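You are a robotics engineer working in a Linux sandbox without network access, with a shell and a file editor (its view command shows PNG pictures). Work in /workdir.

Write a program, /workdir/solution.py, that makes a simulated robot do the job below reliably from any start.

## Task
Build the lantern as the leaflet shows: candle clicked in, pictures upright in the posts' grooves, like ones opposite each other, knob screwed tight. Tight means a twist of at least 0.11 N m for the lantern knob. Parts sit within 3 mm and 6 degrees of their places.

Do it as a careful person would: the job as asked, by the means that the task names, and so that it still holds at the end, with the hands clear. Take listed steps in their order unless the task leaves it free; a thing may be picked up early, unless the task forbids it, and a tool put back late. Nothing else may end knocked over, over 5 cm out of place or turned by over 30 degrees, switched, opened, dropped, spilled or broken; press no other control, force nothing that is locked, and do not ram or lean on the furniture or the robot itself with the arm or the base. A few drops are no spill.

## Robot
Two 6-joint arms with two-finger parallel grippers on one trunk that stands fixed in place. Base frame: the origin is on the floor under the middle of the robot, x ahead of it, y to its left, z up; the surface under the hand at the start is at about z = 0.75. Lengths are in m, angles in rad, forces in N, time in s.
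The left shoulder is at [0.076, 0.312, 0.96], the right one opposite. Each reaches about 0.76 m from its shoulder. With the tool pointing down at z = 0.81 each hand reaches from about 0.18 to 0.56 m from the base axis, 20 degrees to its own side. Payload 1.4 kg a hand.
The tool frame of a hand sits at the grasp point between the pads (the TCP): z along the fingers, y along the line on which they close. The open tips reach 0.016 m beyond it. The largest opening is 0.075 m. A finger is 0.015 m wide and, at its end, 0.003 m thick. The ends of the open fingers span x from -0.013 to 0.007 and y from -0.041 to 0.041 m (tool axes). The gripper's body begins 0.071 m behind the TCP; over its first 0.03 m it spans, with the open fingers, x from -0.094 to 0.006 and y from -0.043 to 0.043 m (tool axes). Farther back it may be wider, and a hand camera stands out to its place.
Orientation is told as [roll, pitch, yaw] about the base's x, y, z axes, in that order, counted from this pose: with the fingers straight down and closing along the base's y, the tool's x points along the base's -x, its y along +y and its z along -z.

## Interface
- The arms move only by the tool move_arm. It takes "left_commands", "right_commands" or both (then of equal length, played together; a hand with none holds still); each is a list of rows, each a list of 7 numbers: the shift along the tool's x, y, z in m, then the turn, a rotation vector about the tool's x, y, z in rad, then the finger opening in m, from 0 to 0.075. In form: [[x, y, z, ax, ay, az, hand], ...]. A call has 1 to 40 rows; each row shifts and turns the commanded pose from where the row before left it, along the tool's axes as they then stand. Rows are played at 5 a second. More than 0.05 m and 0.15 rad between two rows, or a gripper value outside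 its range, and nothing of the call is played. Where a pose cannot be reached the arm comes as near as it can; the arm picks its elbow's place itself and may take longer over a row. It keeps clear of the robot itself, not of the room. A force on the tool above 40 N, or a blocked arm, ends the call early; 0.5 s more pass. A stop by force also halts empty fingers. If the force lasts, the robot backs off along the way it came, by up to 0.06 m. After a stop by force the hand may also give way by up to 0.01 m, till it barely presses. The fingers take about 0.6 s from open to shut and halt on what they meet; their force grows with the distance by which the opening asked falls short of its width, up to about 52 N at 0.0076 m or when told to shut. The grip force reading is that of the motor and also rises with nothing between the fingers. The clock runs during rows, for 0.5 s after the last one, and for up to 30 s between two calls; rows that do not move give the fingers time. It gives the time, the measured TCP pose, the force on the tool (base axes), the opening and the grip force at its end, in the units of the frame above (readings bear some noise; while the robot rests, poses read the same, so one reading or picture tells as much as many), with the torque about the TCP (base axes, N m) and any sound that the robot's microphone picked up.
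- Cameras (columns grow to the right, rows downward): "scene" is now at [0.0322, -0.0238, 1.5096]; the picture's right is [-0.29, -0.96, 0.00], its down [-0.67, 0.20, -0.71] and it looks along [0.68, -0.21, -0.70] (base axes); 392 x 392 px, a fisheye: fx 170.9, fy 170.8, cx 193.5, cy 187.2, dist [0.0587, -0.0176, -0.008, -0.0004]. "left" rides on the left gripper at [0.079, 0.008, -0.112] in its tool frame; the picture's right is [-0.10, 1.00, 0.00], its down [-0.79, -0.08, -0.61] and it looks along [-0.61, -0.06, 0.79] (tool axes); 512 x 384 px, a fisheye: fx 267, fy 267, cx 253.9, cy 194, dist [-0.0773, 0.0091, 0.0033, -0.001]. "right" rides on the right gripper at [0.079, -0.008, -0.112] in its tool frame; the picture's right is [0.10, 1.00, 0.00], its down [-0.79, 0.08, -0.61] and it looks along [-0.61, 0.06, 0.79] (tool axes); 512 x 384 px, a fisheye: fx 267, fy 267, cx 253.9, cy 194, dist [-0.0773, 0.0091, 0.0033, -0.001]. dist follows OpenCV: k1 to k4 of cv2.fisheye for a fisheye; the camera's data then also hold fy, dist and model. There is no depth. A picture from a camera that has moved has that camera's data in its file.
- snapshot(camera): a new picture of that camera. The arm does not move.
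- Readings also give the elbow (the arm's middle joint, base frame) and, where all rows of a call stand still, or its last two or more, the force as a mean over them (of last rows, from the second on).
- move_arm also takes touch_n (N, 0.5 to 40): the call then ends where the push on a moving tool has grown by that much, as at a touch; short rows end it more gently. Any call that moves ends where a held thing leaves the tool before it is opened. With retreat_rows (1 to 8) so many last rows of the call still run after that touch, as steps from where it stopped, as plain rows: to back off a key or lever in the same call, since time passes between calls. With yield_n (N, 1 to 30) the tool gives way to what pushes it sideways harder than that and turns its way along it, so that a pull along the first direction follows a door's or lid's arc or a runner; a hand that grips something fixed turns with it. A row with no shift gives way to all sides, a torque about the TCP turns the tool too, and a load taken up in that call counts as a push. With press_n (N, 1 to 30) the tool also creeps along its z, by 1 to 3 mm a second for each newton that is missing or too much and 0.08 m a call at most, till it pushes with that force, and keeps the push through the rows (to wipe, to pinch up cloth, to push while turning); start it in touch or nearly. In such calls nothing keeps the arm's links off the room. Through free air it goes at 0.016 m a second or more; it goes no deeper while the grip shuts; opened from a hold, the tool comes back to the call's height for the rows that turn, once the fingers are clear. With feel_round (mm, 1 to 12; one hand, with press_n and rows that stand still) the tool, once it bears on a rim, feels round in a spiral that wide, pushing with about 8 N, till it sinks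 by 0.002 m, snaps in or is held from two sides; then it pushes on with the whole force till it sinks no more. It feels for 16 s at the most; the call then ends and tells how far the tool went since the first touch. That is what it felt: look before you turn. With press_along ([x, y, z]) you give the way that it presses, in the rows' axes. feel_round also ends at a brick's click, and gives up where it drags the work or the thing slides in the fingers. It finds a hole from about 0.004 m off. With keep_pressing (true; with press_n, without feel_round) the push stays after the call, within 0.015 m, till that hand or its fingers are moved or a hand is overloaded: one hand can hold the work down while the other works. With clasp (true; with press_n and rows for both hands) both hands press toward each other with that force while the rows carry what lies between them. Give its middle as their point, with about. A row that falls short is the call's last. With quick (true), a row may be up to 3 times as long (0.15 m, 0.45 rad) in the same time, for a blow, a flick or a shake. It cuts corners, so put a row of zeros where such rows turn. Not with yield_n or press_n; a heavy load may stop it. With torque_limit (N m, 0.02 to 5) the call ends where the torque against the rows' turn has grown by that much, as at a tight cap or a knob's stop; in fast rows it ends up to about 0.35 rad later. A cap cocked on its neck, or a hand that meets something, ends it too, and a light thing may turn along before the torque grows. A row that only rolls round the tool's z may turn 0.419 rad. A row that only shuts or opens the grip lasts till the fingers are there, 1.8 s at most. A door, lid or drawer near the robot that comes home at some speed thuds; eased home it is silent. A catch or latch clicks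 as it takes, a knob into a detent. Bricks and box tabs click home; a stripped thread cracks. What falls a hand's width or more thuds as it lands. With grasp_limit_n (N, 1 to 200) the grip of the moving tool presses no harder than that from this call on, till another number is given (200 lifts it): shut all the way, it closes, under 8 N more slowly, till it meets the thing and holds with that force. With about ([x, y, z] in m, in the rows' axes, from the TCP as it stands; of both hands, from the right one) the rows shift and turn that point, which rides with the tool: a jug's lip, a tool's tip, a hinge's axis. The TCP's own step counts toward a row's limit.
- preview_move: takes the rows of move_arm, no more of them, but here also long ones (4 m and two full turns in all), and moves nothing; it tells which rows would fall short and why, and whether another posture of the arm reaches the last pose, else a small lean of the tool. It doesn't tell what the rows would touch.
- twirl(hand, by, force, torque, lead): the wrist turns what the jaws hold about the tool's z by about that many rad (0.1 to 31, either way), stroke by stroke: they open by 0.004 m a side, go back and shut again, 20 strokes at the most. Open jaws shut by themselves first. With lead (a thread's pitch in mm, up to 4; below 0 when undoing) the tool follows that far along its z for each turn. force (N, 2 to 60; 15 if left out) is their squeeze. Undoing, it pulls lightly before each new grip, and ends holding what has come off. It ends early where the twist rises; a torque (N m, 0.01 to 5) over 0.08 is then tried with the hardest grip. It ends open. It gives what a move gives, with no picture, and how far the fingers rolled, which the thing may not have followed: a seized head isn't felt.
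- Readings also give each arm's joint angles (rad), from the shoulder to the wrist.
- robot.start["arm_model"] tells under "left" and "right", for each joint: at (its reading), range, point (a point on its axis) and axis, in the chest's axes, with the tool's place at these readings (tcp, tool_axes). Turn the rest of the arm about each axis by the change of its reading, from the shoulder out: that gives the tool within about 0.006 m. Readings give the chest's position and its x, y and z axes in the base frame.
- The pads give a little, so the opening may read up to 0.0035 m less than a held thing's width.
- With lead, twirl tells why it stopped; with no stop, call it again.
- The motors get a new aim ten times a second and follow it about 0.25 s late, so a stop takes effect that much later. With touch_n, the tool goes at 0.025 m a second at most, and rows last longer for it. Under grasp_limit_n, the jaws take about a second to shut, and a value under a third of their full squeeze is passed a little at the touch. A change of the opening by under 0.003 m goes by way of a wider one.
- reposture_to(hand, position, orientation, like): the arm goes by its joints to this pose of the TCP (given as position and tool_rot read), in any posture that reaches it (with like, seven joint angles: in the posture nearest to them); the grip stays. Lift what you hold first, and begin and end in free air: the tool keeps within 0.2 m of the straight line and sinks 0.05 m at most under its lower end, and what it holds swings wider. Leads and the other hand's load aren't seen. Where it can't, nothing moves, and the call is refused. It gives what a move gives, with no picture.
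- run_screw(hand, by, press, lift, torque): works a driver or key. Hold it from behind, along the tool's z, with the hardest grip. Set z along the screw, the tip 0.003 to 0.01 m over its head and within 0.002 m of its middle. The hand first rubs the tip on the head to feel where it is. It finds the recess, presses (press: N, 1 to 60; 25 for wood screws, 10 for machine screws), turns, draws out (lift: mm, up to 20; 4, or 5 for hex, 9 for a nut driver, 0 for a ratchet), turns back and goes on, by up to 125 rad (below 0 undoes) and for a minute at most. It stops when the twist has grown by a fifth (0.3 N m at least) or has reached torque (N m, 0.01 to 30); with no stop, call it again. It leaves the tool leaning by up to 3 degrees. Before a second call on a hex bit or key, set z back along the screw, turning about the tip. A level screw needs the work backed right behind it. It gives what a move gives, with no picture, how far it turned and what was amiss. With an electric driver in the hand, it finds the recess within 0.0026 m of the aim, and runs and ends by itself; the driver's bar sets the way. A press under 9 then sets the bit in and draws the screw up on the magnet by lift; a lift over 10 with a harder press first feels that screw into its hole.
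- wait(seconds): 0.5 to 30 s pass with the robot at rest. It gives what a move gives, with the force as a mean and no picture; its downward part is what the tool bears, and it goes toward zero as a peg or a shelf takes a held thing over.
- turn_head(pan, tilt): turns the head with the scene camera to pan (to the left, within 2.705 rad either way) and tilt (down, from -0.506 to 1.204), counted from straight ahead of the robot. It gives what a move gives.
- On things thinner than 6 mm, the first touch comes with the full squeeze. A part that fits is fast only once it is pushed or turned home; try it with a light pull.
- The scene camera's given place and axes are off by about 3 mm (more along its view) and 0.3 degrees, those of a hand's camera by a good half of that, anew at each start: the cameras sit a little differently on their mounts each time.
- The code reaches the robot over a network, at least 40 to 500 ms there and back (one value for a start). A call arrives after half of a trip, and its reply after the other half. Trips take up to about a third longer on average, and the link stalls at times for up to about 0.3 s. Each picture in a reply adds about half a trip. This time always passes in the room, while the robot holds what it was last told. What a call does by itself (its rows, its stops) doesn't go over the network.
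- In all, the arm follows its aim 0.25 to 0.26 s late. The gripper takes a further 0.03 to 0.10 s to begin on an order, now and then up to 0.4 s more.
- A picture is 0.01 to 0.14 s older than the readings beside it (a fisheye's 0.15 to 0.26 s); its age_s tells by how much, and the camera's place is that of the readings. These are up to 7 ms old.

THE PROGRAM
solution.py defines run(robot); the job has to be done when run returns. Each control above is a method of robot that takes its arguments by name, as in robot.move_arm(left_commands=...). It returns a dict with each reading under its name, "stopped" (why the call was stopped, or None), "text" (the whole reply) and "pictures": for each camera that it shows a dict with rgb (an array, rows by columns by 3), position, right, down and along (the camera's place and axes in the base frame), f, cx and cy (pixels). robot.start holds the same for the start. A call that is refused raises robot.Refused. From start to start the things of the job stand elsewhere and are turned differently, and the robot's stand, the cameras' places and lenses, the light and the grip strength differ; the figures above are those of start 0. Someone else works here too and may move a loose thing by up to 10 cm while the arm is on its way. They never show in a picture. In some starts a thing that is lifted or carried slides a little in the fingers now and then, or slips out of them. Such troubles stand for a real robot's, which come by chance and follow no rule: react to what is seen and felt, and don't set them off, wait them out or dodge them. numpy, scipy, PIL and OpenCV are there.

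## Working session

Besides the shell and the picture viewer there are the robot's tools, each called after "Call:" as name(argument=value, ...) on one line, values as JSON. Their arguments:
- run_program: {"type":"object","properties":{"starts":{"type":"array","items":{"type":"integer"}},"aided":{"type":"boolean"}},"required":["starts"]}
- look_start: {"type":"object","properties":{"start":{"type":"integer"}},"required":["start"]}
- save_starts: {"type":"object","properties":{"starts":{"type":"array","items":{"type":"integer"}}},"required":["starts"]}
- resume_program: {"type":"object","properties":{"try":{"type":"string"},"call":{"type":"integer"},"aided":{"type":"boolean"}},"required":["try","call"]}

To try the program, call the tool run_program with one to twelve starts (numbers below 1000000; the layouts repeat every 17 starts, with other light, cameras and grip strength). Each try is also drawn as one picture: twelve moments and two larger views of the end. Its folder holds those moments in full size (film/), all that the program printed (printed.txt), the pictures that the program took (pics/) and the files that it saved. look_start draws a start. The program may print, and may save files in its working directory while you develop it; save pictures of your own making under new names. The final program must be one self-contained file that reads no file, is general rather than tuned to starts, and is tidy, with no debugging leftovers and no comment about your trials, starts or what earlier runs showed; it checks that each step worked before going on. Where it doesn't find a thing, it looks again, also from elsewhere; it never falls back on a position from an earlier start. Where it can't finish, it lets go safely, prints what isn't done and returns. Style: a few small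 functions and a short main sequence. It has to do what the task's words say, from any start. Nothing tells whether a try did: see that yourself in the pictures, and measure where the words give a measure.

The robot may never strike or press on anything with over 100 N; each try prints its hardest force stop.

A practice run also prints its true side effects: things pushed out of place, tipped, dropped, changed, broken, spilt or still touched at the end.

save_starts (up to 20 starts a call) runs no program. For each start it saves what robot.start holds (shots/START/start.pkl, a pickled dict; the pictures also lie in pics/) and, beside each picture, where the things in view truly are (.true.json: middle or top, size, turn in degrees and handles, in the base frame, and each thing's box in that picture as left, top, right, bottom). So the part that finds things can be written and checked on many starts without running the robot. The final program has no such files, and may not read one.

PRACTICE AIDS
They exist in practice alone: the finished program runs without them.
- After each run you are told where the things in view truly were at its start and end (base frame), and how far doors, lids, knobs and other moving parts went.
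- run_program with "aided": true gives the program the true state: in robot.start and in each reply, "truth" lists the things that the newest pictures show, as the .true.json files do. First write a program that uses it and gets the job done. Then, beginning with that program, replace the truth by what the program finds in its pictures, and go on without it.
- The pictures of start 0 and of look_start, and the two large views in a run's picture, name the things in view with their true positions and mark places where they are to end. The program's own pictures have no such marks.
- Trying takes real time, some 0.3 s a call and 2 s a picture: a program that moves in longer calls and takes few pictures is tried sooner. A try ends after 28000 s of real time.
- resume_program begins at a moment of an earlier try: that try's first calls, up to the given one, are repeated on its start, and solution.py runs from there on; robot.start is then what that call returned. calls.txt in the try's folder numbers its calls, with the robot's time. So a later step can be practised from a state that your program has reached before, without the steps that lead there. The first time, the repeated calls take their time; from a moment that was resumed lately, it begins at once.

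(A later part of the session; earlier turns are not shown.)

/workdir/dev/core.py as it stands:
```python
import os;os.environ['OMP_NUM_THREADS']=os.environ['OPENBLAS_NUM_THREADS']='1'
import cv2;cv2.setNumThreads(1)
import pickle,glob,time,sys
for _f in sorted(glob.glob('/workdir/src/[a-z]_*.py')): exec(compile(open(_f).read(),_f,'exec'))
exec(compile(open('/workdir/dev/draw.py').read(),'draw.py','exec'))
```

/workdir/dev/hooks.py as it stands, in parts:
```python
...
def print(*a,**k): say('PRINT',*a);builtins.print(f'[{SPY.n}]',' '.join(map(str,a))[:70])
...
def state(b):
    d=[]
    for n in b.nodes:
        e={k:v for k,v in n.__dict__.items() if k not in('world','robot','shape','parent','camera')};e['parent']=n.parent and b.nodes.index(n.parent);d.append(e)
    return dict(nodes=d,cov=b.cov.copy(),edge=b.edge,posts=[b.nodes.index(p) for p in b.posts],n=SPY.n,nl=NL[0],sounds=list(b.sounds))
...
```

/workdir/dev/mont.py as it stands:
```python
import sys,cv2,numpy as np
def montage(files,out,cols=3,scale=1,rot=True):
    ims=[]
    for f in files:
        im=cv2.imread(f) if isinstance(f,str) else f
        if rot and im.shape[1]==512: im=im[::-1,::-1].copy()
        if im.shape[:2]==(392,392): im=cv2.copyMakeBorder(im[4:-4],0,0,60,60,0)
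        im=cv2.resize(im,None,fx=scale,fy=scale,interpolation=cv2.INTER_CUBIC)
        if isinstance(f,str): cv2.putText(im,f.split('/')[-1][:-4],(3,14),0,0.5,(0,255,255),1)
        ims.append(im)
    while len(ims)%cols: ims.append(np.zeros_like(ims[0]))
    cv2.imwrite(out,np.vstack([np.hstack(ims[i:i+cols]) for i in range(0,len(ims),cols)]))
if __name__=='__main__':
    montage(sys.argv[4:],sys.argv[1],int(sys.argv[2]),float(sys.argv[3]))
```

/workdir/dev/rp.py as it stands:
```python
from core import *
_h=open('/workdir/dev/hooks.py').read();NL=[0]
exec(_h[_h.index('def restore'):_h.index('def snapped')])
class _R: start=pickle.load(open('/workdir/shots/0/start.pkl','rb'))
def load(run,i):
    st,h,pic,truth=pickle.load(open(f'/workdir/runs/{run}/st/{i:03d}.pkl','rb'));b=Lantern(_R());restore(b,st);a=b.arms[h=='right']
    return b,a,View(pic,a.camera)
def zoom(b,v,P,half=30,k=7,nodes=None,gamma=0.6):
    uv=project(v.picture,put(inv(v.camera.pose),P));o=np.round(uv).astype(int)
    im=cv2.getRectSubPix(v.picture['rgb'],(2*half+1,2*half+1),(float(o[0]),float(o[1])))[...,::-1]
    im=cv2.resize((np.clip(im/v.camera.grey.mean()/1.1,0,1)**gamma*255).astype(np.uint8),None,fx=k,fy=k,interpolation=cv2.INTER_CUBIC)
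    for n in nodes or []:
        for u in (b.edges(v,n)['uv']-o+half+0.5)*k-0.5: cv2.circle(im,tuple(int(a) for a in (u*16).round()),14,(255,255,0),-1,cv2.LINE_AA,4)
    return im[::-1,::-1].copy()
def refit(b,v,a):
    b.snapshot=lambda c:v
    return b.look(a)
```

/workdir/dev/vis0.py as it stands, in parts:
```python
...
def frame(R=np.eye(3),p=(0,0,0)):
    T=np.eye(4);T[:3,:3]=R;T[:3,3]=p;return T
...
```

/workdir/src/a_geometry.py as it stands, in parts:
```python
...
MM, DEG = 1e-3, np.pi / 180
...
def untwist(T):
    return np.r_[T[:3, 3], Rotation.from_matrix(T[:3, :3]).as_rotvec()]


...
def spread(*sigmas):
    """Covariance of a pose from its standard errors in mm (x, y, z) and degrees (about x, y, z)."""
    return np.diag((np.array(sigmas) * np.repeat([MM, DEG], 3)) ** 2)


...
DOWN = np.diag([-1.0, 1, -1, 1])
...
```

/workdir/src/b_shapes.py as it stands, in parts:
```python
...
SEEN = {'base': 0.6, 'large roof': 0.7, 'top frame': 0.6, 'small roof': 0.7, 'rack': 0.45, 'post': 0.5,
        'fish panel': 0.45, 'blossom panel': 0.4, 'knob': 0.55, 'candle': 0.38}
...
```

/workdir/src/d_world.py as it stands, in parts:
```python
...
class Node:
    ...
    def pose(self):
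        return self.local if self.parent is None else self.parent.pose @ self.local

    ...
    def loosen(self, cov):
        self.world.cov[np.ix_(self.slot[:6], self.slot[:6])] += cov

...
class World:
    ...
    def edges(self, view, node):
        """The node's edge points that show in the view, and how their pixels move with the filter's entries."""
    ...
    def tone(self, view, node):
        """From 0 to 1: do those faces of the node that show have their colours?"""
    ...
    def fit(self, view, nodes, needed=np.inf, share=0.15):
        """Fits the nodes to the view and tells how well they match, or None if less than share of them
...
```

View /workdir/dev/a.png

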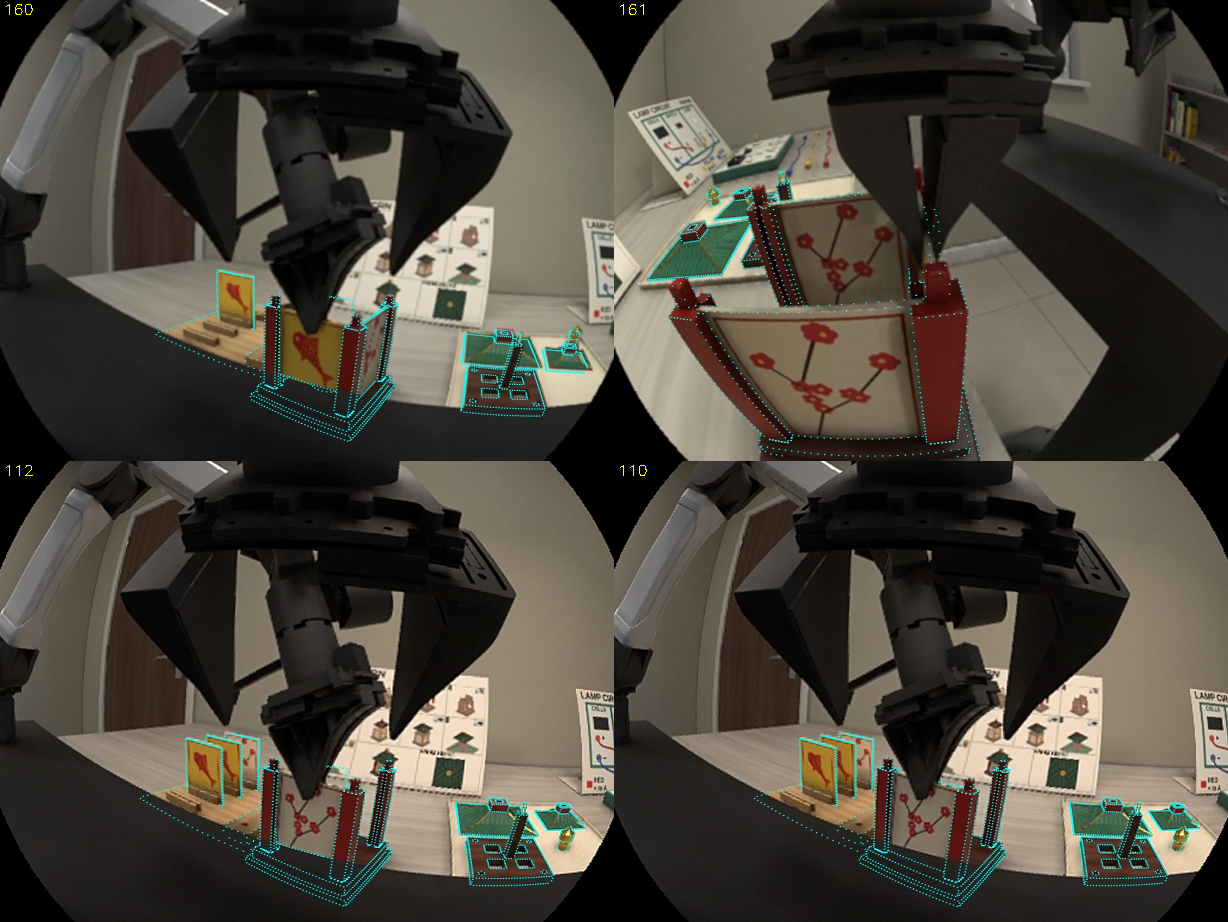

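```bash
cd /workdir; grep -B8 -A6 "look 31 " runs/027_start30/log.txt | cut -c1-150; python3 dev/mont.py dev/a.png 2 0.6 runs/027_start30/ov/030.jpg runs/027_start30/ov/031.jpg; cat > dev/t1.py <<'E'
from rp import *
for i in (29,30,31,32):
    st,h,pic,truth=pickle.load(open(f'/workdir/runs/027_start30/st/{i:03d}.pkl','rb'))
    print(i,h,[(t['name'],t['centre'],t['yaw'],t['tilt']) for t in truth if t['name'] in('rack','parts rack') or 'post' in t['name']])
E
python3 dev/t1.py; grep -h "took \(post\|fish\|blossom\)" -B1 runs/02[67]*/log.txt | grep -o "rac[0-9.]*!\?" | sort | uniq -c | head -8; grep -h "took \(post\|fish\|blossom\)" -B1 runs/02[67]*/log.txt | grep look | grep -vc rac
```

```text
[106 248s]   HOME True [ 1.15 -1.11  0.84 -0.11  0.07 -0.21]
[110 253s] look 27 left bas0.81 rac0.59 pos1.03 pos0.93 pos0.85 pos0.97 fis1.02 fis1.08 blo0.78 blo0.88 can0.74
[111 253s] look 28 right bas0.78 lar0.94 rac0.55 pos0.95 pos1.00 pos1.00 kno0.94 can0.76
[111 253s] INSERTED candle [ 0.29 -0.56 -0.57 -0.01 -0.07 -0.49]
[111 253s] STEP insert_posts
[111 253s] TAKE post [0.46, 0.091, 0.759]
[115 271s] look 29 left bas0.91 rac0.70 pos0.94 pos0.99 pos1.03 pos0.87 fis1.01 fis0.51 blo0.32! blo0.79 can0.75
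[117 274s] look 30 left bas0.88 rac0.70 pos0.95 pos0.99 pos1.04 pos0.90 fis1.07 fis0.51 blo0.28! blo0.80 can0.72
[125 289s] look 31 left bas0.73 rac0.25! pos0.48! pos0.44! pos1.05 pos1.05 pos0.78 fis0.15! blo0.18! blo0.31! kno1.03 can0.73
[125 289s] took post left 0.0153 tilt 24
[128 296s] look 32 right bas0.96 lar1.00 top0.85 sma1.00 kno1.04 can0.90
[128 296s] watch 0.343
[131 303s] look 33 right bas0.40! lar0.27! top0.36! sma0.26! pos0.93 pos0.91 kno0.33! can0.04!
[132 303s] look 34 left bas0.24! lar0.20! top0.35! rac0.06! pos0.01! pos0.01! pos1.05 pos1.01 pos0.02! fis0.02! fis0.08! blo0.05! blo0.21! kno0.34! ca
[137 314s] look 35 right bas0.38! lar0.27! top0.37! sma0.26! pos0.86 pos0.85 kno0.29! can0.23!
29 left [('lantern post', [0.354, 0.087, 0.819], -88.0, 0), ('lantern post', [0.406, 0.089, 0.819], 92.0, 0), ('lantern post', [0.458, 0.09, 0.819], 2.0, 0), ('lantern post', [0.51, 0.092, 0.819], -178.0, 0)]
30 left [('lantern post', [0.354, 0.087, 0.819], -88.0, 0), ('lantern post', [0.406, 0.089, 0.819], 92.0, 0), ('lantern post', [0.458, 0.09, 0.819], 2.0, 0), ('lantern post', [0.51, 0.092, 0.819], -178.0, 0)]
31 left [('lantern post', [0.351, 0.093, 0.83], -89.0, 3), ('lantern post', [0.403, 0.094, 0.83], 91.0, 3), ('lantern post', [0.456, 0.091, 0.831], 11.0, 1), ('lantern post', [0.507, 0.096, 0.83], -179.0, 3)]
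32 right [('lantern post', [0.351, 0.093, 0.829], -89.0, 3), ('lantern post', [0.403, 0.094, 0.829], 91.0, 3), ('lantern post', [0.455, 0.091, 0.832], 11.0, 1), ('lantern post', [0.507, 0.095, 0.829], -179.0, 3)]
      1 rac0.25!
      1 rac0.43!
      1 rac0.48
      2 rac0.64
      2 rac0.65
      3 rac0.66
      6 rac0.67
      4 rac0.68
2
```

View /workdir/dev/a.png

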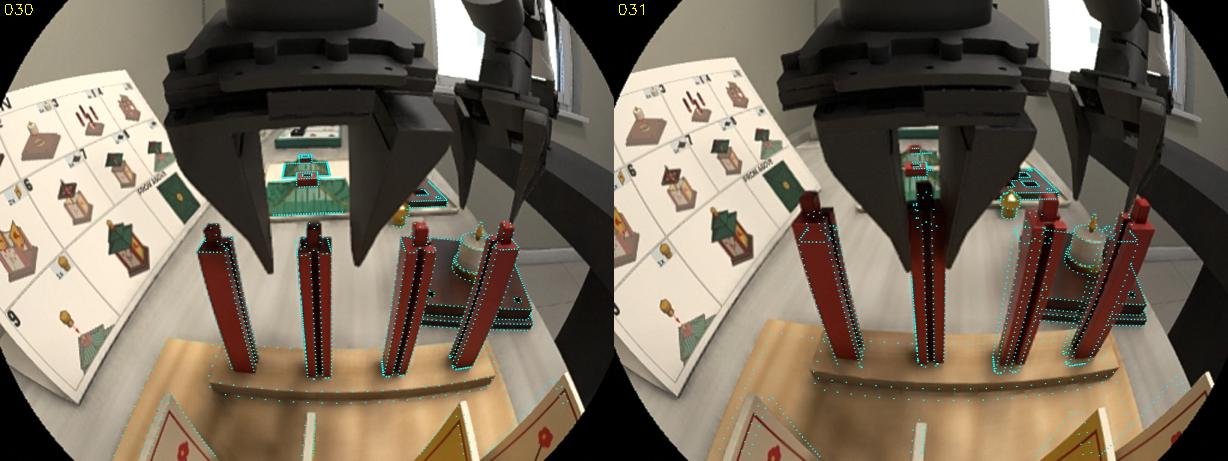

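```bash
cd /workdir; cat > dev/t1.py <<'E'
from rp import *
np.set_printoptions(precision=3,suppress=True,linewidth=200)
for i in (29,30,31):
    b,a,v=load('027_start30',i)
    print(i,'q',a.q,'aim',a.aim,'pos',a.pose[:3,3],'rpy',Rotation.from_matrix((a.pose@DOWN)[:3,:3]).as_euler('xyz',degrees=True),'err',a.errors[:6]/DEG,a.centre)
    for p in b.posts: print('   ',p.parent.name,p.pose[:3,3],Rotation.from_matrix(p.pose[:3,:3]).as_euler('xyz',degrees=True))
L=pickle.load(open('/workdir/runs/027_start30/log.pkl','rb'))
for l in L:
    if 114<=l[0]<=126: print(l[0],l[1],'aim',l[2],'q',l[3],l[6])
E
python3 dev/t1.py
```

```text
29 q [ 0.389  0.51   1.493  0.849  1.208 -0.908] aim [ 0.396  0.52   1.502  0.839  1.217 -0.898] pos [0.461 0.113 0.901] rpy [ -1.117 -24.564 -78.017] err [-0.088 -0.235  0.512  3.274 -0.068 -1.552] [-0.    -0.001 -0.002 -0.003 -0.002 -0.001]
    rack [0.408 0.088 0.759] [ 0.513 -0.022 92.387]
    rack [0.46  0.091 0.759] [ 0.104  0.834 11.244]
    rack [0.514 0.092 0.758] [   0.01    -0.764 -178.086]
    rack [0.356 0.086 0.759] [ -0.613   0.124 -88.247]
30 q [ 0.41   0.532  1.539  0.769  1.208 -0.899] aim [ 0.417  0.546  1.555  0.752  1.217 -0.892] pos [0.46  0.103 0.882] rpy [ -0.825 -24.913 -78.79 ] err [-0.106 -0.152  0.517  3.24  -0.078 -1.569] [-0.    -0.001 -0.002 -0.002 -0.002 -0.001]
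    rack [0.408 0.088 0.759] [ 0.478 -0.03  92.27 ]
    rack [0.461 0.091 0.759] [ 0.123  0.72  10.754]
    rack [0.513 0.091 0.758] [  -0.018   -0.436 -177.811]
    rack [0.356 0.086 0.759] [ -0.521   0.127 -88.293]
31 q [ 0.426  0.566  1.518  0.779  1.217 -0.892] aim [ 0.43   0.525  1.496  0.804  1.222 -0.88 ] pos [0.458 0.098 0.873] rpy [ -1.849 -23.755 -78.824] err [-0.11  -0.138  0.52   3.229 -0.079 -1.569] [-0.004  0.002 -0.007  0.005 -0.001 -0.003]
    rack [0.408 0.088 0.759] [ 0.467 -0.035 92.215]
    left [0.456 0.095 0.768] [ 1.234  1.693 10.431]
    rack [0.513 0.091 0.758] [  -0.044   -0.353 -177.678]
    rack [0.356 0.086 0.759] [ -0.491   0.141 -88.34 ]
116 left aim [ 0.417  0.546  1.555  0.752  1.217 -0.892] q [ 0.413  0.528  1.544  0.765  1.209 -0.895] [-1.4, 1.3, 1.8]
118 left aim [ 0.434  0.583  1.571  0.694  1.221 -0.879] q [ 0.431  0.563  1.56   0.705  1.214 -0.886] [0.4, 0.5, 1.8]
119 left aim [ 0.433  0.583  1.571  0.696  1.222 -0.877] q [ 0.431  0.563  1.553  0.71   1.213 -0.886] [0.0, -0.1, 1.5]
120 left aim [ 0.432  0.585  1.573  0.695  1.222 -0.878] q [ 0.43   0.563  1.563  0.7    1.212 -0.884] [-0.3, -0.4, 2.0]
121 left aim [ 0.431  0.586  1.572  0.699  1.222 -0.879] q [ 0.429  0.567  1.562  0.71   1.212 -0.886] [-0.5, 0.3, 1.1]
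122 left aim [ 0.43   0.586  1.571  0.699  1.222 -0.88 ] q [ 0.428  0.567  1.575  0.701  1.211 -0.888] [-0.9, 0.9, 0.6]
123 left aim [ 0.43   0.586  1.571  0.699  1.222 -0.88 ] q [ 0.428  0.567  1.575  0.698  1.213 -0.888] [1.5, 0.7, 1.0]
124 left aim [ 0.43   0.525  1.496  0.804  1.222 -0.88 ] q [ 0.429  0.563  1.524  0.773  1.217 -0.889] [-0.1, 1.4, -6.7]
126 right aim [-0.103 -0.194  2.454  0.359  1.138 -0.562] q [-0.103 -0.176  2.438  0.35   1.151 -0.554] [3.8, 0.6, -0.4]
```

```bash
cd /workdir; for s in 38 33; do echo == $s; awk '/STEP screw_knob/{f=1} f' runs/027_start$s/log.txt | sed 's/np.float64//g' | cut -c1-175 | grep -v "^  File\|^    \|~~" | head -64 | tail -52; done
```

```text
== 38
[520 901s] STEP screw_knob
[520 901s] TAKE knob [0.228, -0.061, 0.753]
[523 910s] look 176 right bas0.58! lar0.32! top0.62 sma0.70! pos0.89 pos0.79 fis0.75 blo0.76 kno1.05
[525 912s] look 177 right bas0.62 lar0.71 top0.60 sma0.76 pos0.88 pos0.83 fis0.76 blo0.72 kno0.98
[531 920s] look 178 right bas0.58! lar0.41! top0.54! sma0.71 pos0.89 pos0.78 fis0.75 kno1.03 kno1.03
[531 920s] took knob right 0.0266 tilt 41
[534 924s] look 179 left lar0.96 sma0.86 pos0.87 pos1.09
[534 924s] watch 0.279
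[538 936s] look 180 right lar1.18 sma0.73 rac0.71 kno0.99 kno1.00
[543 943s] look 181 left lar0.93 sma0.82 pos0.89 kno1.15 kno1.16
[544 943s] look 182 right lar1.18 sma0.72 rac0.68 kno1.00 kno1.01
[544 943s] aligned [-0.09  1.    3.43 -0.82 -0.38 -0.21]
[546 948s]   pressed 1 [ 0.31 -0.21  6.72 -0.9  -0.05 -0.36] [1.4, 0.4, 3.6]
[546 948s]   START knob 0 True [ 0.31 -0.21  6.72 -0.9  -0.05 -0.36] [(0.438, 0.046, 0.988, -1.0, 2), (0.437, 0.045, 0.917, -170.0, 0)]
[552 966s] look 183 right lar1.14 sma0.84 rac0.77 kno0.99 kno1.01
[553 967s] stroke False 0.07 h 7.5 yaw -80 -7 [(0.437, 0.046, 0.976, -101.0, 0), (0.437, 0.045, 0.918, -170.0, 0)]
[555 969s] THREAD [ 0.   0.   7.5  0.  -0.   0. ] [(0.437, 0.046, 0.976, -101.0, 0), (0.437, 0.045, 0.918, -170.0, 0)]
[557 974s] look 184 right lar1.19 sma0.72 rac0.74 kno1.01
[560 984s] stroke False 0.08 h 6.1 yaw -80 -7 [(0.437, 0.045, 0.976, -101.0, 0), (0.437, 0.045, 0.917, -170.0, 0)]
[564 991s] look 185 right lar0.58! sma0.46! kno0.42!
[564 991s] PRINT the knob is not on the stud
[566 994s]    STOP move_arm None right hand out of reach, approached as far as the arm can: row 6 (row 6: joint 4 at its end (1 is at the shoulder); short by 0.008 m and 0.0 r
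[567 995s] Traceback (most recent call last):
<run_path>.Failed: the knob is not on the stud

During handling of the above exception, another exception occurred:

Traceback (most recent call last):
<run_path>.Failed: the right arm was stopped: out of reach

[567 995s] PRINT end, real 1957 cpu 116
== 33
[615 1019s] look 216 left lar0.93 sma0.83 pos0.96 kno1.07 kno1.07
[616 1019s] look 217 right lar0.99 sma0.83 rac0.66 kno0.92 kno0.92
[618 1021s] look 218 left lar0.93 sma0.84 pos0.96 kno1.10 kno1.10
[619 1021s] look 219 right lar1.01 sma0.83 rac0.66 kno0.93 kno0.93
[619 1021s] aligned [-0.79 -0.81 -0.09  0.03  0.52  0.27]
[621 1025s]   START knob 0 True [-0.57  0.99  8.01  0.06  0.56  0.16] [(0.32, -0.07, 0.986, 159.0, 1), (0.319, -0.07, 0.918, -11.0, 0)]
[628 1046s] look 220 right lar1.18 sma0.76 rac0.61 kno0.98 kno1.00
[629 1048s] stroke False 0.04 h 7.5 yaw 80 -27 [(0.317, -0.07, 0.977, 8.0, 1), (0.317, -0.07, 0.919, -12.0, 1)]
[631 1050s] THREAD [-0.   0.   7.5  0.   0.  -0. ] [(0.317, -0.07, 0.977, 8.0, 1), (0.317, -0.07, 0.919, -12.0, 1)]
[633 1058s] look 221 right lar1.00 sma0.71 rac0.67 kno0.85
[637 1072s] stroke False 0.03 h 6.6 yaw 81 -17 [(0.318, -0.07, 0.976, 9.0, 0), (0.318, -0.07, 0.917, -11.0, 0)]
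[641 1080s] look 222 right lar1.01 sma0.73 rac0.64 kno0.85
[644 1092s] stroke False 0.02 h 6.0 yaw 81 -17 [(0.318, -0.07, 0.975, -140.0, 0), (0.318, -0.07, 0.917, -11.0, 0)]
[648 1102s] look 223 right lar1.00 sma0.00! rac0.64 kno0.84
[651 1114s] stroke False 0.07 h 5.1 yaw 81 -17 [(0.318, -0.07, 0.975, 70.0, 0), (0.318, -0.07, 0.917, -11.0, 0)]
[655 1123s] look 224 right lar0.99 sma0.00! rac0.65 kno0.83
[657 1133s] stroke False 0.05 h 4.4 yaw 80 -17 [(0.318, -0.07, 0.974, -79.0, 0), (0.318, -0.07, 0.917, -11.0, 0)]
[661 1142s] look 225 right lar0.93 sma0.00! rac0.00! kno0.87
[664 1154s] stroke False 0.08 h 3.7 yaw 81 -17 [(0.318, -0.07, 0.974, 132.0, 0), (0.318, -0.07, 0.917, -11.0, 0)]
[668 1163s] look 226 right lar1.02 sma0.00! rac0.67 kno0.00!
[668 1163s] PRINT the knob is not on the stud
[670 1166s] locate knob True
[677 1185s] look 227 right 
[677 1185s] spot knob None [0.316, -0.064, 0.956] True
[680 1194s] look 228 left rac0.83
[680 1194s] spot knob None [0.316, -0.064, 0.956] True
[683 1200s] look 229 left bas0.55! lar0.88 rac0.82 pos1.00
[683 1200s] spot knob None [0.315, -0.064, 0.956] True
[686 1207s] look 230 left 
[686 1207s] spot knob None [0.315, -0.064, 0.956] True
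[689 1212s] look 231 left rac0.81
[689 1212s] spot knob None [0.315, -0.064, 0.956] True
[692 1218s] look 232 left rac0.88
[692 1218s] spot knob None [0.315, -0.064, 0.956] True
[697 1234s] look 233 right 
[697 1234s] spot knob None [0.315, -0.064, 0.956] True
[700 1238s] look 234 right 
[700 1238s] spot knob None [0.315, -0.064, 0.956] True
[703 1242s] look 235 right 
[703 1242s] spot knob None [0.315, -0.064, 0.956] True
[706 1246s] look 236 left 
[706 1246s] spot knob None [0.315, -0.064, 0.956] True
[709 1253s] look 237 left rac0.75
[709 1253s] spot knob None [0.315, -0.065, 0.956] True
[712 1260s] look 238 left bas0.62 lar0.75 sma0.85 rac0.78 pos0.83 pos0.71 pos0.94
[712 1260s] spot knob None [0.315, -0.064, 0.955] True
[717 1277s] look 239 right 
[717 1277s] spot knob None [0.315, -0.064, 0.955] True
[720 1281s] look 240 right 
[720 1281s] spot knob None [0.315, -0.064, 0.955] True
[723 1286s] look 241 right 
[723 1286s] spot knob None [0.315, -0.064, 0.955] True
```

```bash
cd /workdir; python3 dev/mont.py dev/a.png 2 0.6 runs/027_start38/ov/184.jpg runs/027_start38/ov/185.jpg runs/027_start33/ov/225.jpg runs/027_start33/ov/226.jpg; cat > dev/t1.py <<'E'
from rp import *
np.set_printoptions(precision=3,suppress=True,linewidth=200)
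for run,ii in (('027_start38',(183,184,185)),('027_start33',(221,222,223,224,225,226))):
  for i in ii:
    b,a,v=load(run,i);truth=pickle.load(open(f'/workdir/runs/{run}/st/{i:03d}.pkl','rb'))[3]
    print(i,'q',a.q,'pos',a.pose[:3,3],'tilt',round(np.arccos(-a.pose[2,2])/DEG),'knob',b.knob.pose[:3,3],'frame',b.frame.pose[:3,3],Rotation.from_matrix(b.frame.pose[:3,:3]).as_euler('xyz',degrees=True),'sm',b.small.local[:3,3],[t['centre'] for t in truth if 'knob' in t['name']])
E
python3 dev/t1.py
```

```text
183 q [0.847 0.758 0.82  1.198 2.138 0.881] pos [0.436 0.049 0.985] tilt 38 knob [0.44  0.049 0.959] frame [0.441 0.048 0.874] [ -0.803   0.064 -79.902] sm [-0.     0.     0.048] [[0.437, 0.046, 0.976]]
184 q [ 0.628  0.814  0.677  1.305  1.1   -0.862] pos [0.443 0.044 0.991] tilt 35 knob [0.44  0.048 0.959] frame [0.439 0.048 0.875] [ -0.741  -0.484 -80.415] sm [-0.     0.001  0.048] [[0.437, 0.045, 0.976]]
185 q [ 0.59   0.917  0.549  1.426  0.956 -1.064] pos [0.444 0.044 0.979] tilt 40 knob [0.442 0.048 0.956] frame [0.441 0.047 0.873] [ -0.649  -0.176 -79.658] sm [-0.     0.     0.048] [[0.437, 0.045, 0.975]]
221 q [ 0.869  0.24   1.525  1.327  1.55  -1.354] pos [ 0.312 -0.066  0.987] tilt 0 knob [ 0.313 -0.065  0.961] frame [ 0.312 -0.066  0.877] [ 1.042  0.81  79.523] sm [ 0.001 -0.     0.049] [[0.318, -0.07, 0.976]]
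222 q [ 0.861  0.254  1.518  1.32   1.549 -1.355] pos [ 0.317 -0.065  0.984] tilt 0 knob [ 0.316 -0.064  0.959] frame [ 0.315 -0.064  0.876] [ 1.293  0.033 80.65 ] sm [ 0.001 -0.     0.049] [[0.318, -0.07, 0.975]]
223 q [ 0.861  0.256  1.518  1.32   1.55  -1.354] pos [ 0.317 -0.065  0.984] tilt 0 knob [ 0.317 -0.065  0.959] frame [ 0.315 -0.065  0.876] [ 1.364 -0.132 80.697] sm [ 0.    -0.     0.049] [[0.318, -0.07, 0.975]]
224 q [ 0.859  0.256  1.519  1.32   1.541 -1.354] pos [ 0.316 -0.065  0.983] tilt 0 knob [ 0.316 -0.065  0.958] frame [ 0.315 -0.065  0.876] [ 1.122  0.1   80.606] sm [ 0.    -0.     0.049] [[0.318, -0.07, 0.974]]
225 q [ 0.858  0.262  1.515  1.321  1.542 -1.353] pos [ 0.317 -0.064  0.983] tilt 0 knob [ 0.316 -0.064  0.957] frame [ 0.314 -0.064  0.876] [ 0.948  0.244 80.444] sm [ 0.    -0.     0.049] [[0.318, -0.07, 0.974]]
226 q [ 0.863  0.259  1.525  1.314  1.542 -1.352] pos [ 0.315 -0.064  0.981] tilt 0 knob [ 0.315 -0.064  0.956] frame [ 0.314 -0.064  0.876] [ 1.014  0.162 80.625] sm [ 0.001 -0.     0.049] [[0.318, -0.07, 0.973]]
```

View /workdir/dev/a.png

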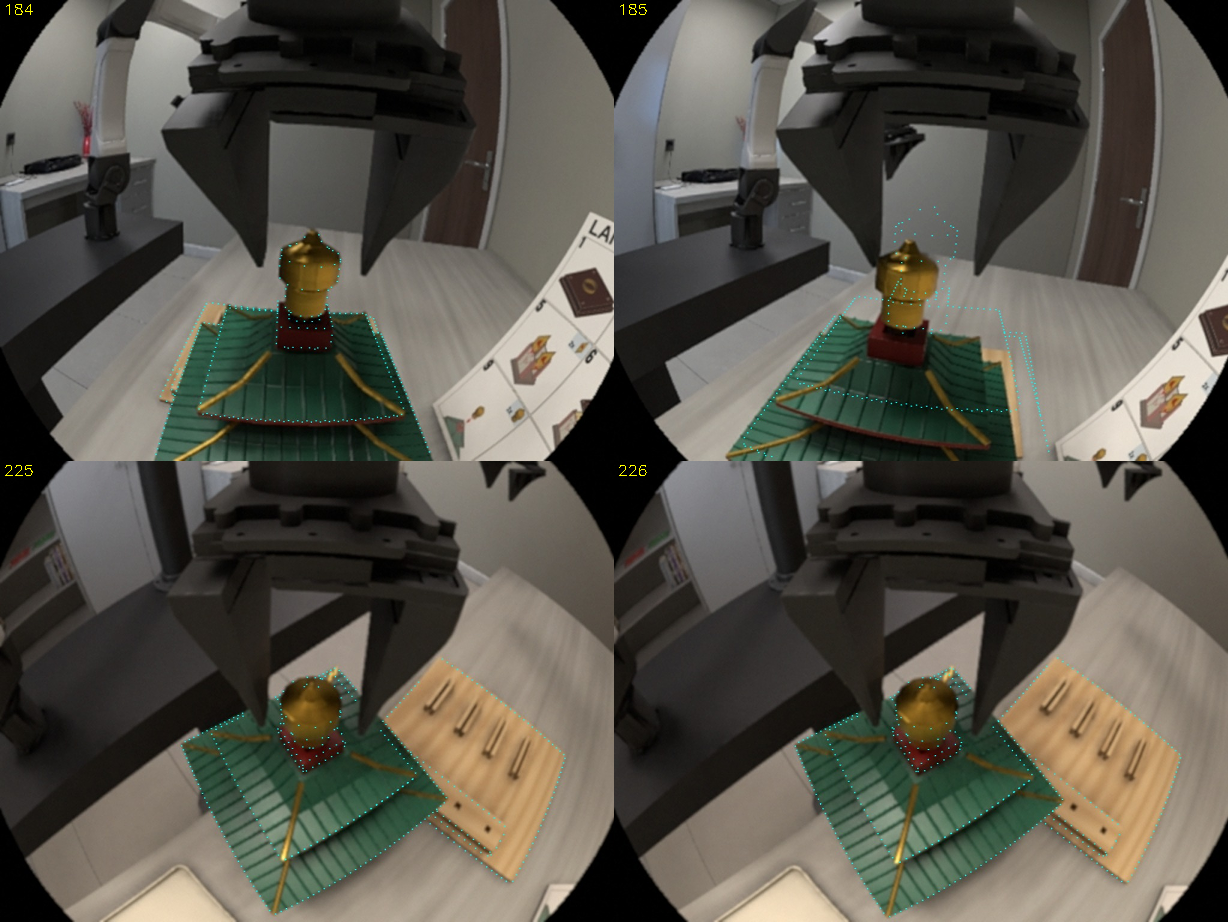

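```bash
cd /workdir; cat > dev/t1.py <<'E'
from rp import *
np.set_printoptions(precision=3,suppress=True,linewidth=200)
for i in (222,225,226):
    b,a,v=load('027_start33',i)
    for n in (b.large,b.small,b.rack,b.knob):
        e=b.edges(v,n);print(i,n.name,round(e['share'].sum(),3),len(e['uv']),round(b.tone(v,n),2),b.fit(v,[n],SEEN[n.name]),np.sqrt(np.diag(b.cov)[n.slot])*np.repeat([1000,57],3))
E
python3 dev/t1.py; cat runs/027_start38/calls.txt | sed -n 560,567p | cut -c1-200; ls runs/027_start38/pics | tail -4; python3 -c "
import json,glob
for f in sorted(glob.glob('runs/027_start38/pics/*.json'))[-4:]: print(f, {k:v for k,v in json.load(open(f)).items() if k in('age_s',)} if 'true' not in f else '')"
```

```text
222 large roof 0.56 241 0.69 1.0093194246292114 [0.341 0.334 0.318 0.18  0.187 0.302]
222 small roof 0.768 265 1.0 0.7315147519111633 [0.327 0.325 0.32  0.185 0.192 0.307]
222 rack 0.676 230 1.0 0.638454258441925 [2.204 1.7   0.782 0.114 0.148 0.3  ]
222 knob 0.8 60 1.0 0 [0.5   0.5   1.    0.497 0.497 0.   ]
225 large roof 0.56 241 0.69 0.91880935 [0.304 0.295 0.301 0.173 0.179 0.304]
225 small roof 0.765 264 1.0 0.7427994608879089 [0.271 0.268 0.308 0.181 0.186 0.308]
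225 rack 0.679 231 1.0 0.638421356678009 [2.203 1.7   0.784 0.112 0.145 0.298]
225 knob 0.8 60 1.0 0.8718653917312622 [0.374 0.313 0.601 0.44  0.454 0.   ]
226 large roof 0.565 243 1.0 1.0182832479476929 [0.299 0.289 0.297 0.172 0.178 0.306]
226 small roof 0.754 260 1.0 0 [0.273 0.269 0.308 0.184 0.189 0.311]
226 rack 0.718 244 1.0 0.6661319732666016 [2.205 1.702 0.784 0.115 0.148 0.299]
226 knob 0.827 62 1.0 0.8423802852630615 [0.42  0.394 0.641 0.452 0.455 0.   ]
560 983.7 s move_arm
561 984.7 s move_arm
562 986.0 s move_arm
563 990.8 s move_arm
564 990.8 s snapshot
565 992.3 s move_arm
566 994.1 s move_arm
567 994.9 s reposture_to
607_right.json
607_right.png
614_right.json
614_right.png
runs/027_start38/pics/593_right.json {'age_s': 0.205}
runs/027_start38/pics/602_right.json {'age_s': 0.227}
runs/027_start38/pics/607_right.json {'age_s': 0.208}
runs/027_start38/pics/614_right.json {'age_s': 0.225}
```

```bash
cd /workdir; cat > dev/t1.py <<'E'
from rp import *
np.set_printoptions(precision=3,suppress=True,linewidth=200)
b,a,v=load('027_start33',226)
print(np.linalg.eigvalsh(b.cov)[[0,1,-2,-1]]*1e6)
mt=b.move_to
def move_to(state,change):
    mt(state,change);print('   ',np.abs(change).max(),b.nodes[[np.abs(change).argmax() in n.slot for n in b.nodes].index(True)].name, b.edges(v,N)['share'].sum())
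b.move_to=move_to
for k in range(3):
  b0=b.cov.copy();s0=b.state()
  for N in (b.large,b.small,b.rack,b.knob):
    print(N.name,b.fit(v,[N],SEEN[N.name]))
  mt(s0,np.zeros(len(b0)));b.cov=b0
E
python3 dev/t1.py | head -60
```

```text
[   -0.        0.     5311.955 26910.825]
    0.0 robot 0.5651162790697675
    0.0006751046535138437 top frame 0.5651162790697675
    0.0008704810412864093 top frame 0.5651162790697675
    0.00103544621715502 top frame 0.5651162790697675
large roof 1.0182832479476929
    0.01743339807345997 base 0.7536231884057972
    0.007270750132187935 top frame 0.7565217391304349
    0.008536102082015894 top frame 0.7594202898550726
    0.009373406884572178 top frame 0.7594202898550726
small roof 0.7338047623634338
    0.002850298856034237 top frame 0.7147058823529413
    0.003053530830176411 right 0.7088235294117649
    0.0031800276070607556 right 0.7088235294117649
    0.0031426664423046787 right 0.7058823529411766
rack 0.6651849150657654
    0.01618254128891455 top frame 0.0
    0.0 robot 0.7999999999999999
knob 0
    0.0 robot 0.5651162790697675
    0.0006751046535138437 top frame 0.5651162790697675
    0.0008704810412864093 top frame 0.5651162790697675
    0.00103544621715502 top frame 0.5651162790697675
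large roof 1.0182832479476929
    0.01656942741229746 base 0.7594202898550726
    0.007680104340975122 top frame 0.7565217391304349
    0.008908922943114005 top frame 0.7594202898550726
    0.009638289218404632 top frame 0.7623188405797103
small roof 0.7316065430641174
    0.0021136921949033455 right 0.0
    0.0 robot 0.7176470588235295
rack 0
    0.028913797369734557 top frame 0.7999999999999999
    0.008144817580826788 base 0.7999999999999999
    0.003625144442968957 base 0.7999999999999999
    0.003077087015886379 knob 0.8133333333333332
knob 0.8438845872879028
    0.0 robot 0.5651162790697675
    0.0006751046535138437 top frame 0.5651162790697675
    0.0008704810412864093 top frame 0.5651162790697675
    0.00103544621715502 top frame 0.5651162790697675
large roof 1.0182832479476929
    0.021100024747816068 base 0.0
    0.0 robot 0.7536231884057972
small roof 0
    0.002726740432211818 right 0.7147058823529413
    0.003366449931664806 right 0.7088235294117649
    0.003997863490743871 right 0.7088235294117649
    0.0041017224958584415 right 0.7088235294117649
rack 0.6661319732666016
    0.00990880551657525 base 0.8133333333333332
    0.003603725585369318 knob 0.8133333333333332
    0.0022179269159090746 knob 0.8133333333333332
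    0.001837961250787782 knob 0.8133333333333332
knob 0.8423802852630615
```

```bash
cd /workdir; cat > dev/t1.py <<'E'
from rp import *
np.set_printoptions(precision=3,suppress=True,linewidth=200)
L=pickle.load(open('/workdir/runs/027_start38/log.pkl','rb'))
for l in L:
    if 553<=l[0]<=566: print(l[0],l[1],'aim',l[2],'q',l[3],l[6])
b,a,v=load('027_start38',185);print(a.q,b.base.pose[:3,3],b.rack.pose[:3,3])
a.loosen(spread(10,10,10,3,3,3));print(b.fit(v,[b.small,b.knob,b.large],0.3),a.local[:3,3],untwist(a.local)[3:]/DEG)
E
python3 dev/t1.py; grep -n "STEP\|TAKE base" runs/027_start38/log.txt | head -5
```

```text
553 right aim [0.851 0.739 0.849 1.166 2.148 0.888] q [0.845 0.757 0.825 1.19  2.137 0.882] [4.5, 3.9, 2.8]
554 right aim [0.844 0.76  0.823 1.186 2.137 0.88 ] q [0.844 0.762 0.819 1.191 2.139 0.882] [-0.8, -1.3, -0.8]
555 right aim [0.844 0.76  0.823 1.186 2.137 0.88 ] q [0.844 0.763 0.818 1.192 2.139 0.882] [-1.4, -1.6, -0.5]
556 right aim [ 0.622  0.834  0.678  1.321  1.083 -0.877] q [ 0.625  0.821  0.665  1.313  1.1   -0.862] [-2.5, -1.7, -0.6]
558 right aim [ 0.632  0.815  0.692  1.304  1.099 -0.857] q [ 0.627  0.821  0.689  1.309  1.087 -0.87 ] [2.5, 1.3, 1.3]
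559 right aim [ 0.632  0.815  0.692  1.304  1.099 -0.857] q [ 0.628  0.822  0.689  1.302  1.093 -0.866] [-0.4, -1.1, 0.0]
560 right aim [0.834 0.842 0.714 1.305 2.084 0.902] q [0.83  0.798 0.741 1.259 2.088 0.879] [-3.5, -6.2, 0.2]
561 right aim [0.83  0.802 0.742 1.259 2.087 0.878] q [0.829 0.796 0.743 1.258 2.089 0.884] [1.3, 0.6, 1.8]
562 right aim [0.83  0.802 0.742 1.259 2.087 0.878] q [0.829 0.796 0.744 1.258 2.089 0.884] [1.1, 2.2, 1.1]
563 right aim [ 0.582  0.914  0.569  1.429  0.937 -1.081] q [ 0.59   0.922  0.55   1.43   0.957 -1.062] [-1.9, 0.1, -0.8]
565 right aim [ 0.582  0.914  0.569  1.429  0.937 -1.081] q [ 0.588  0.921  0.542  1.431  0.953 -1.072] [2.2, 2.2, 1.5]
[ 0.59   0.917  0.549  1.426  0.956 -1.064] [0.441 0.048 0.75 ] [0.407 0.241 0.75 ]
0.8921608328819275 [-0.013 -0.006 -0.01 ] [ 1.975 -0.927 -1.525]
1:[0 0s] STEP survey
24:[40 93s] STEP place_base
25:[40 93s] TAKE base [0.452, -0.02, 0.75]
32:[62 128s] STEP insert_candle
53:[99 198s] STEP insert_posts
```

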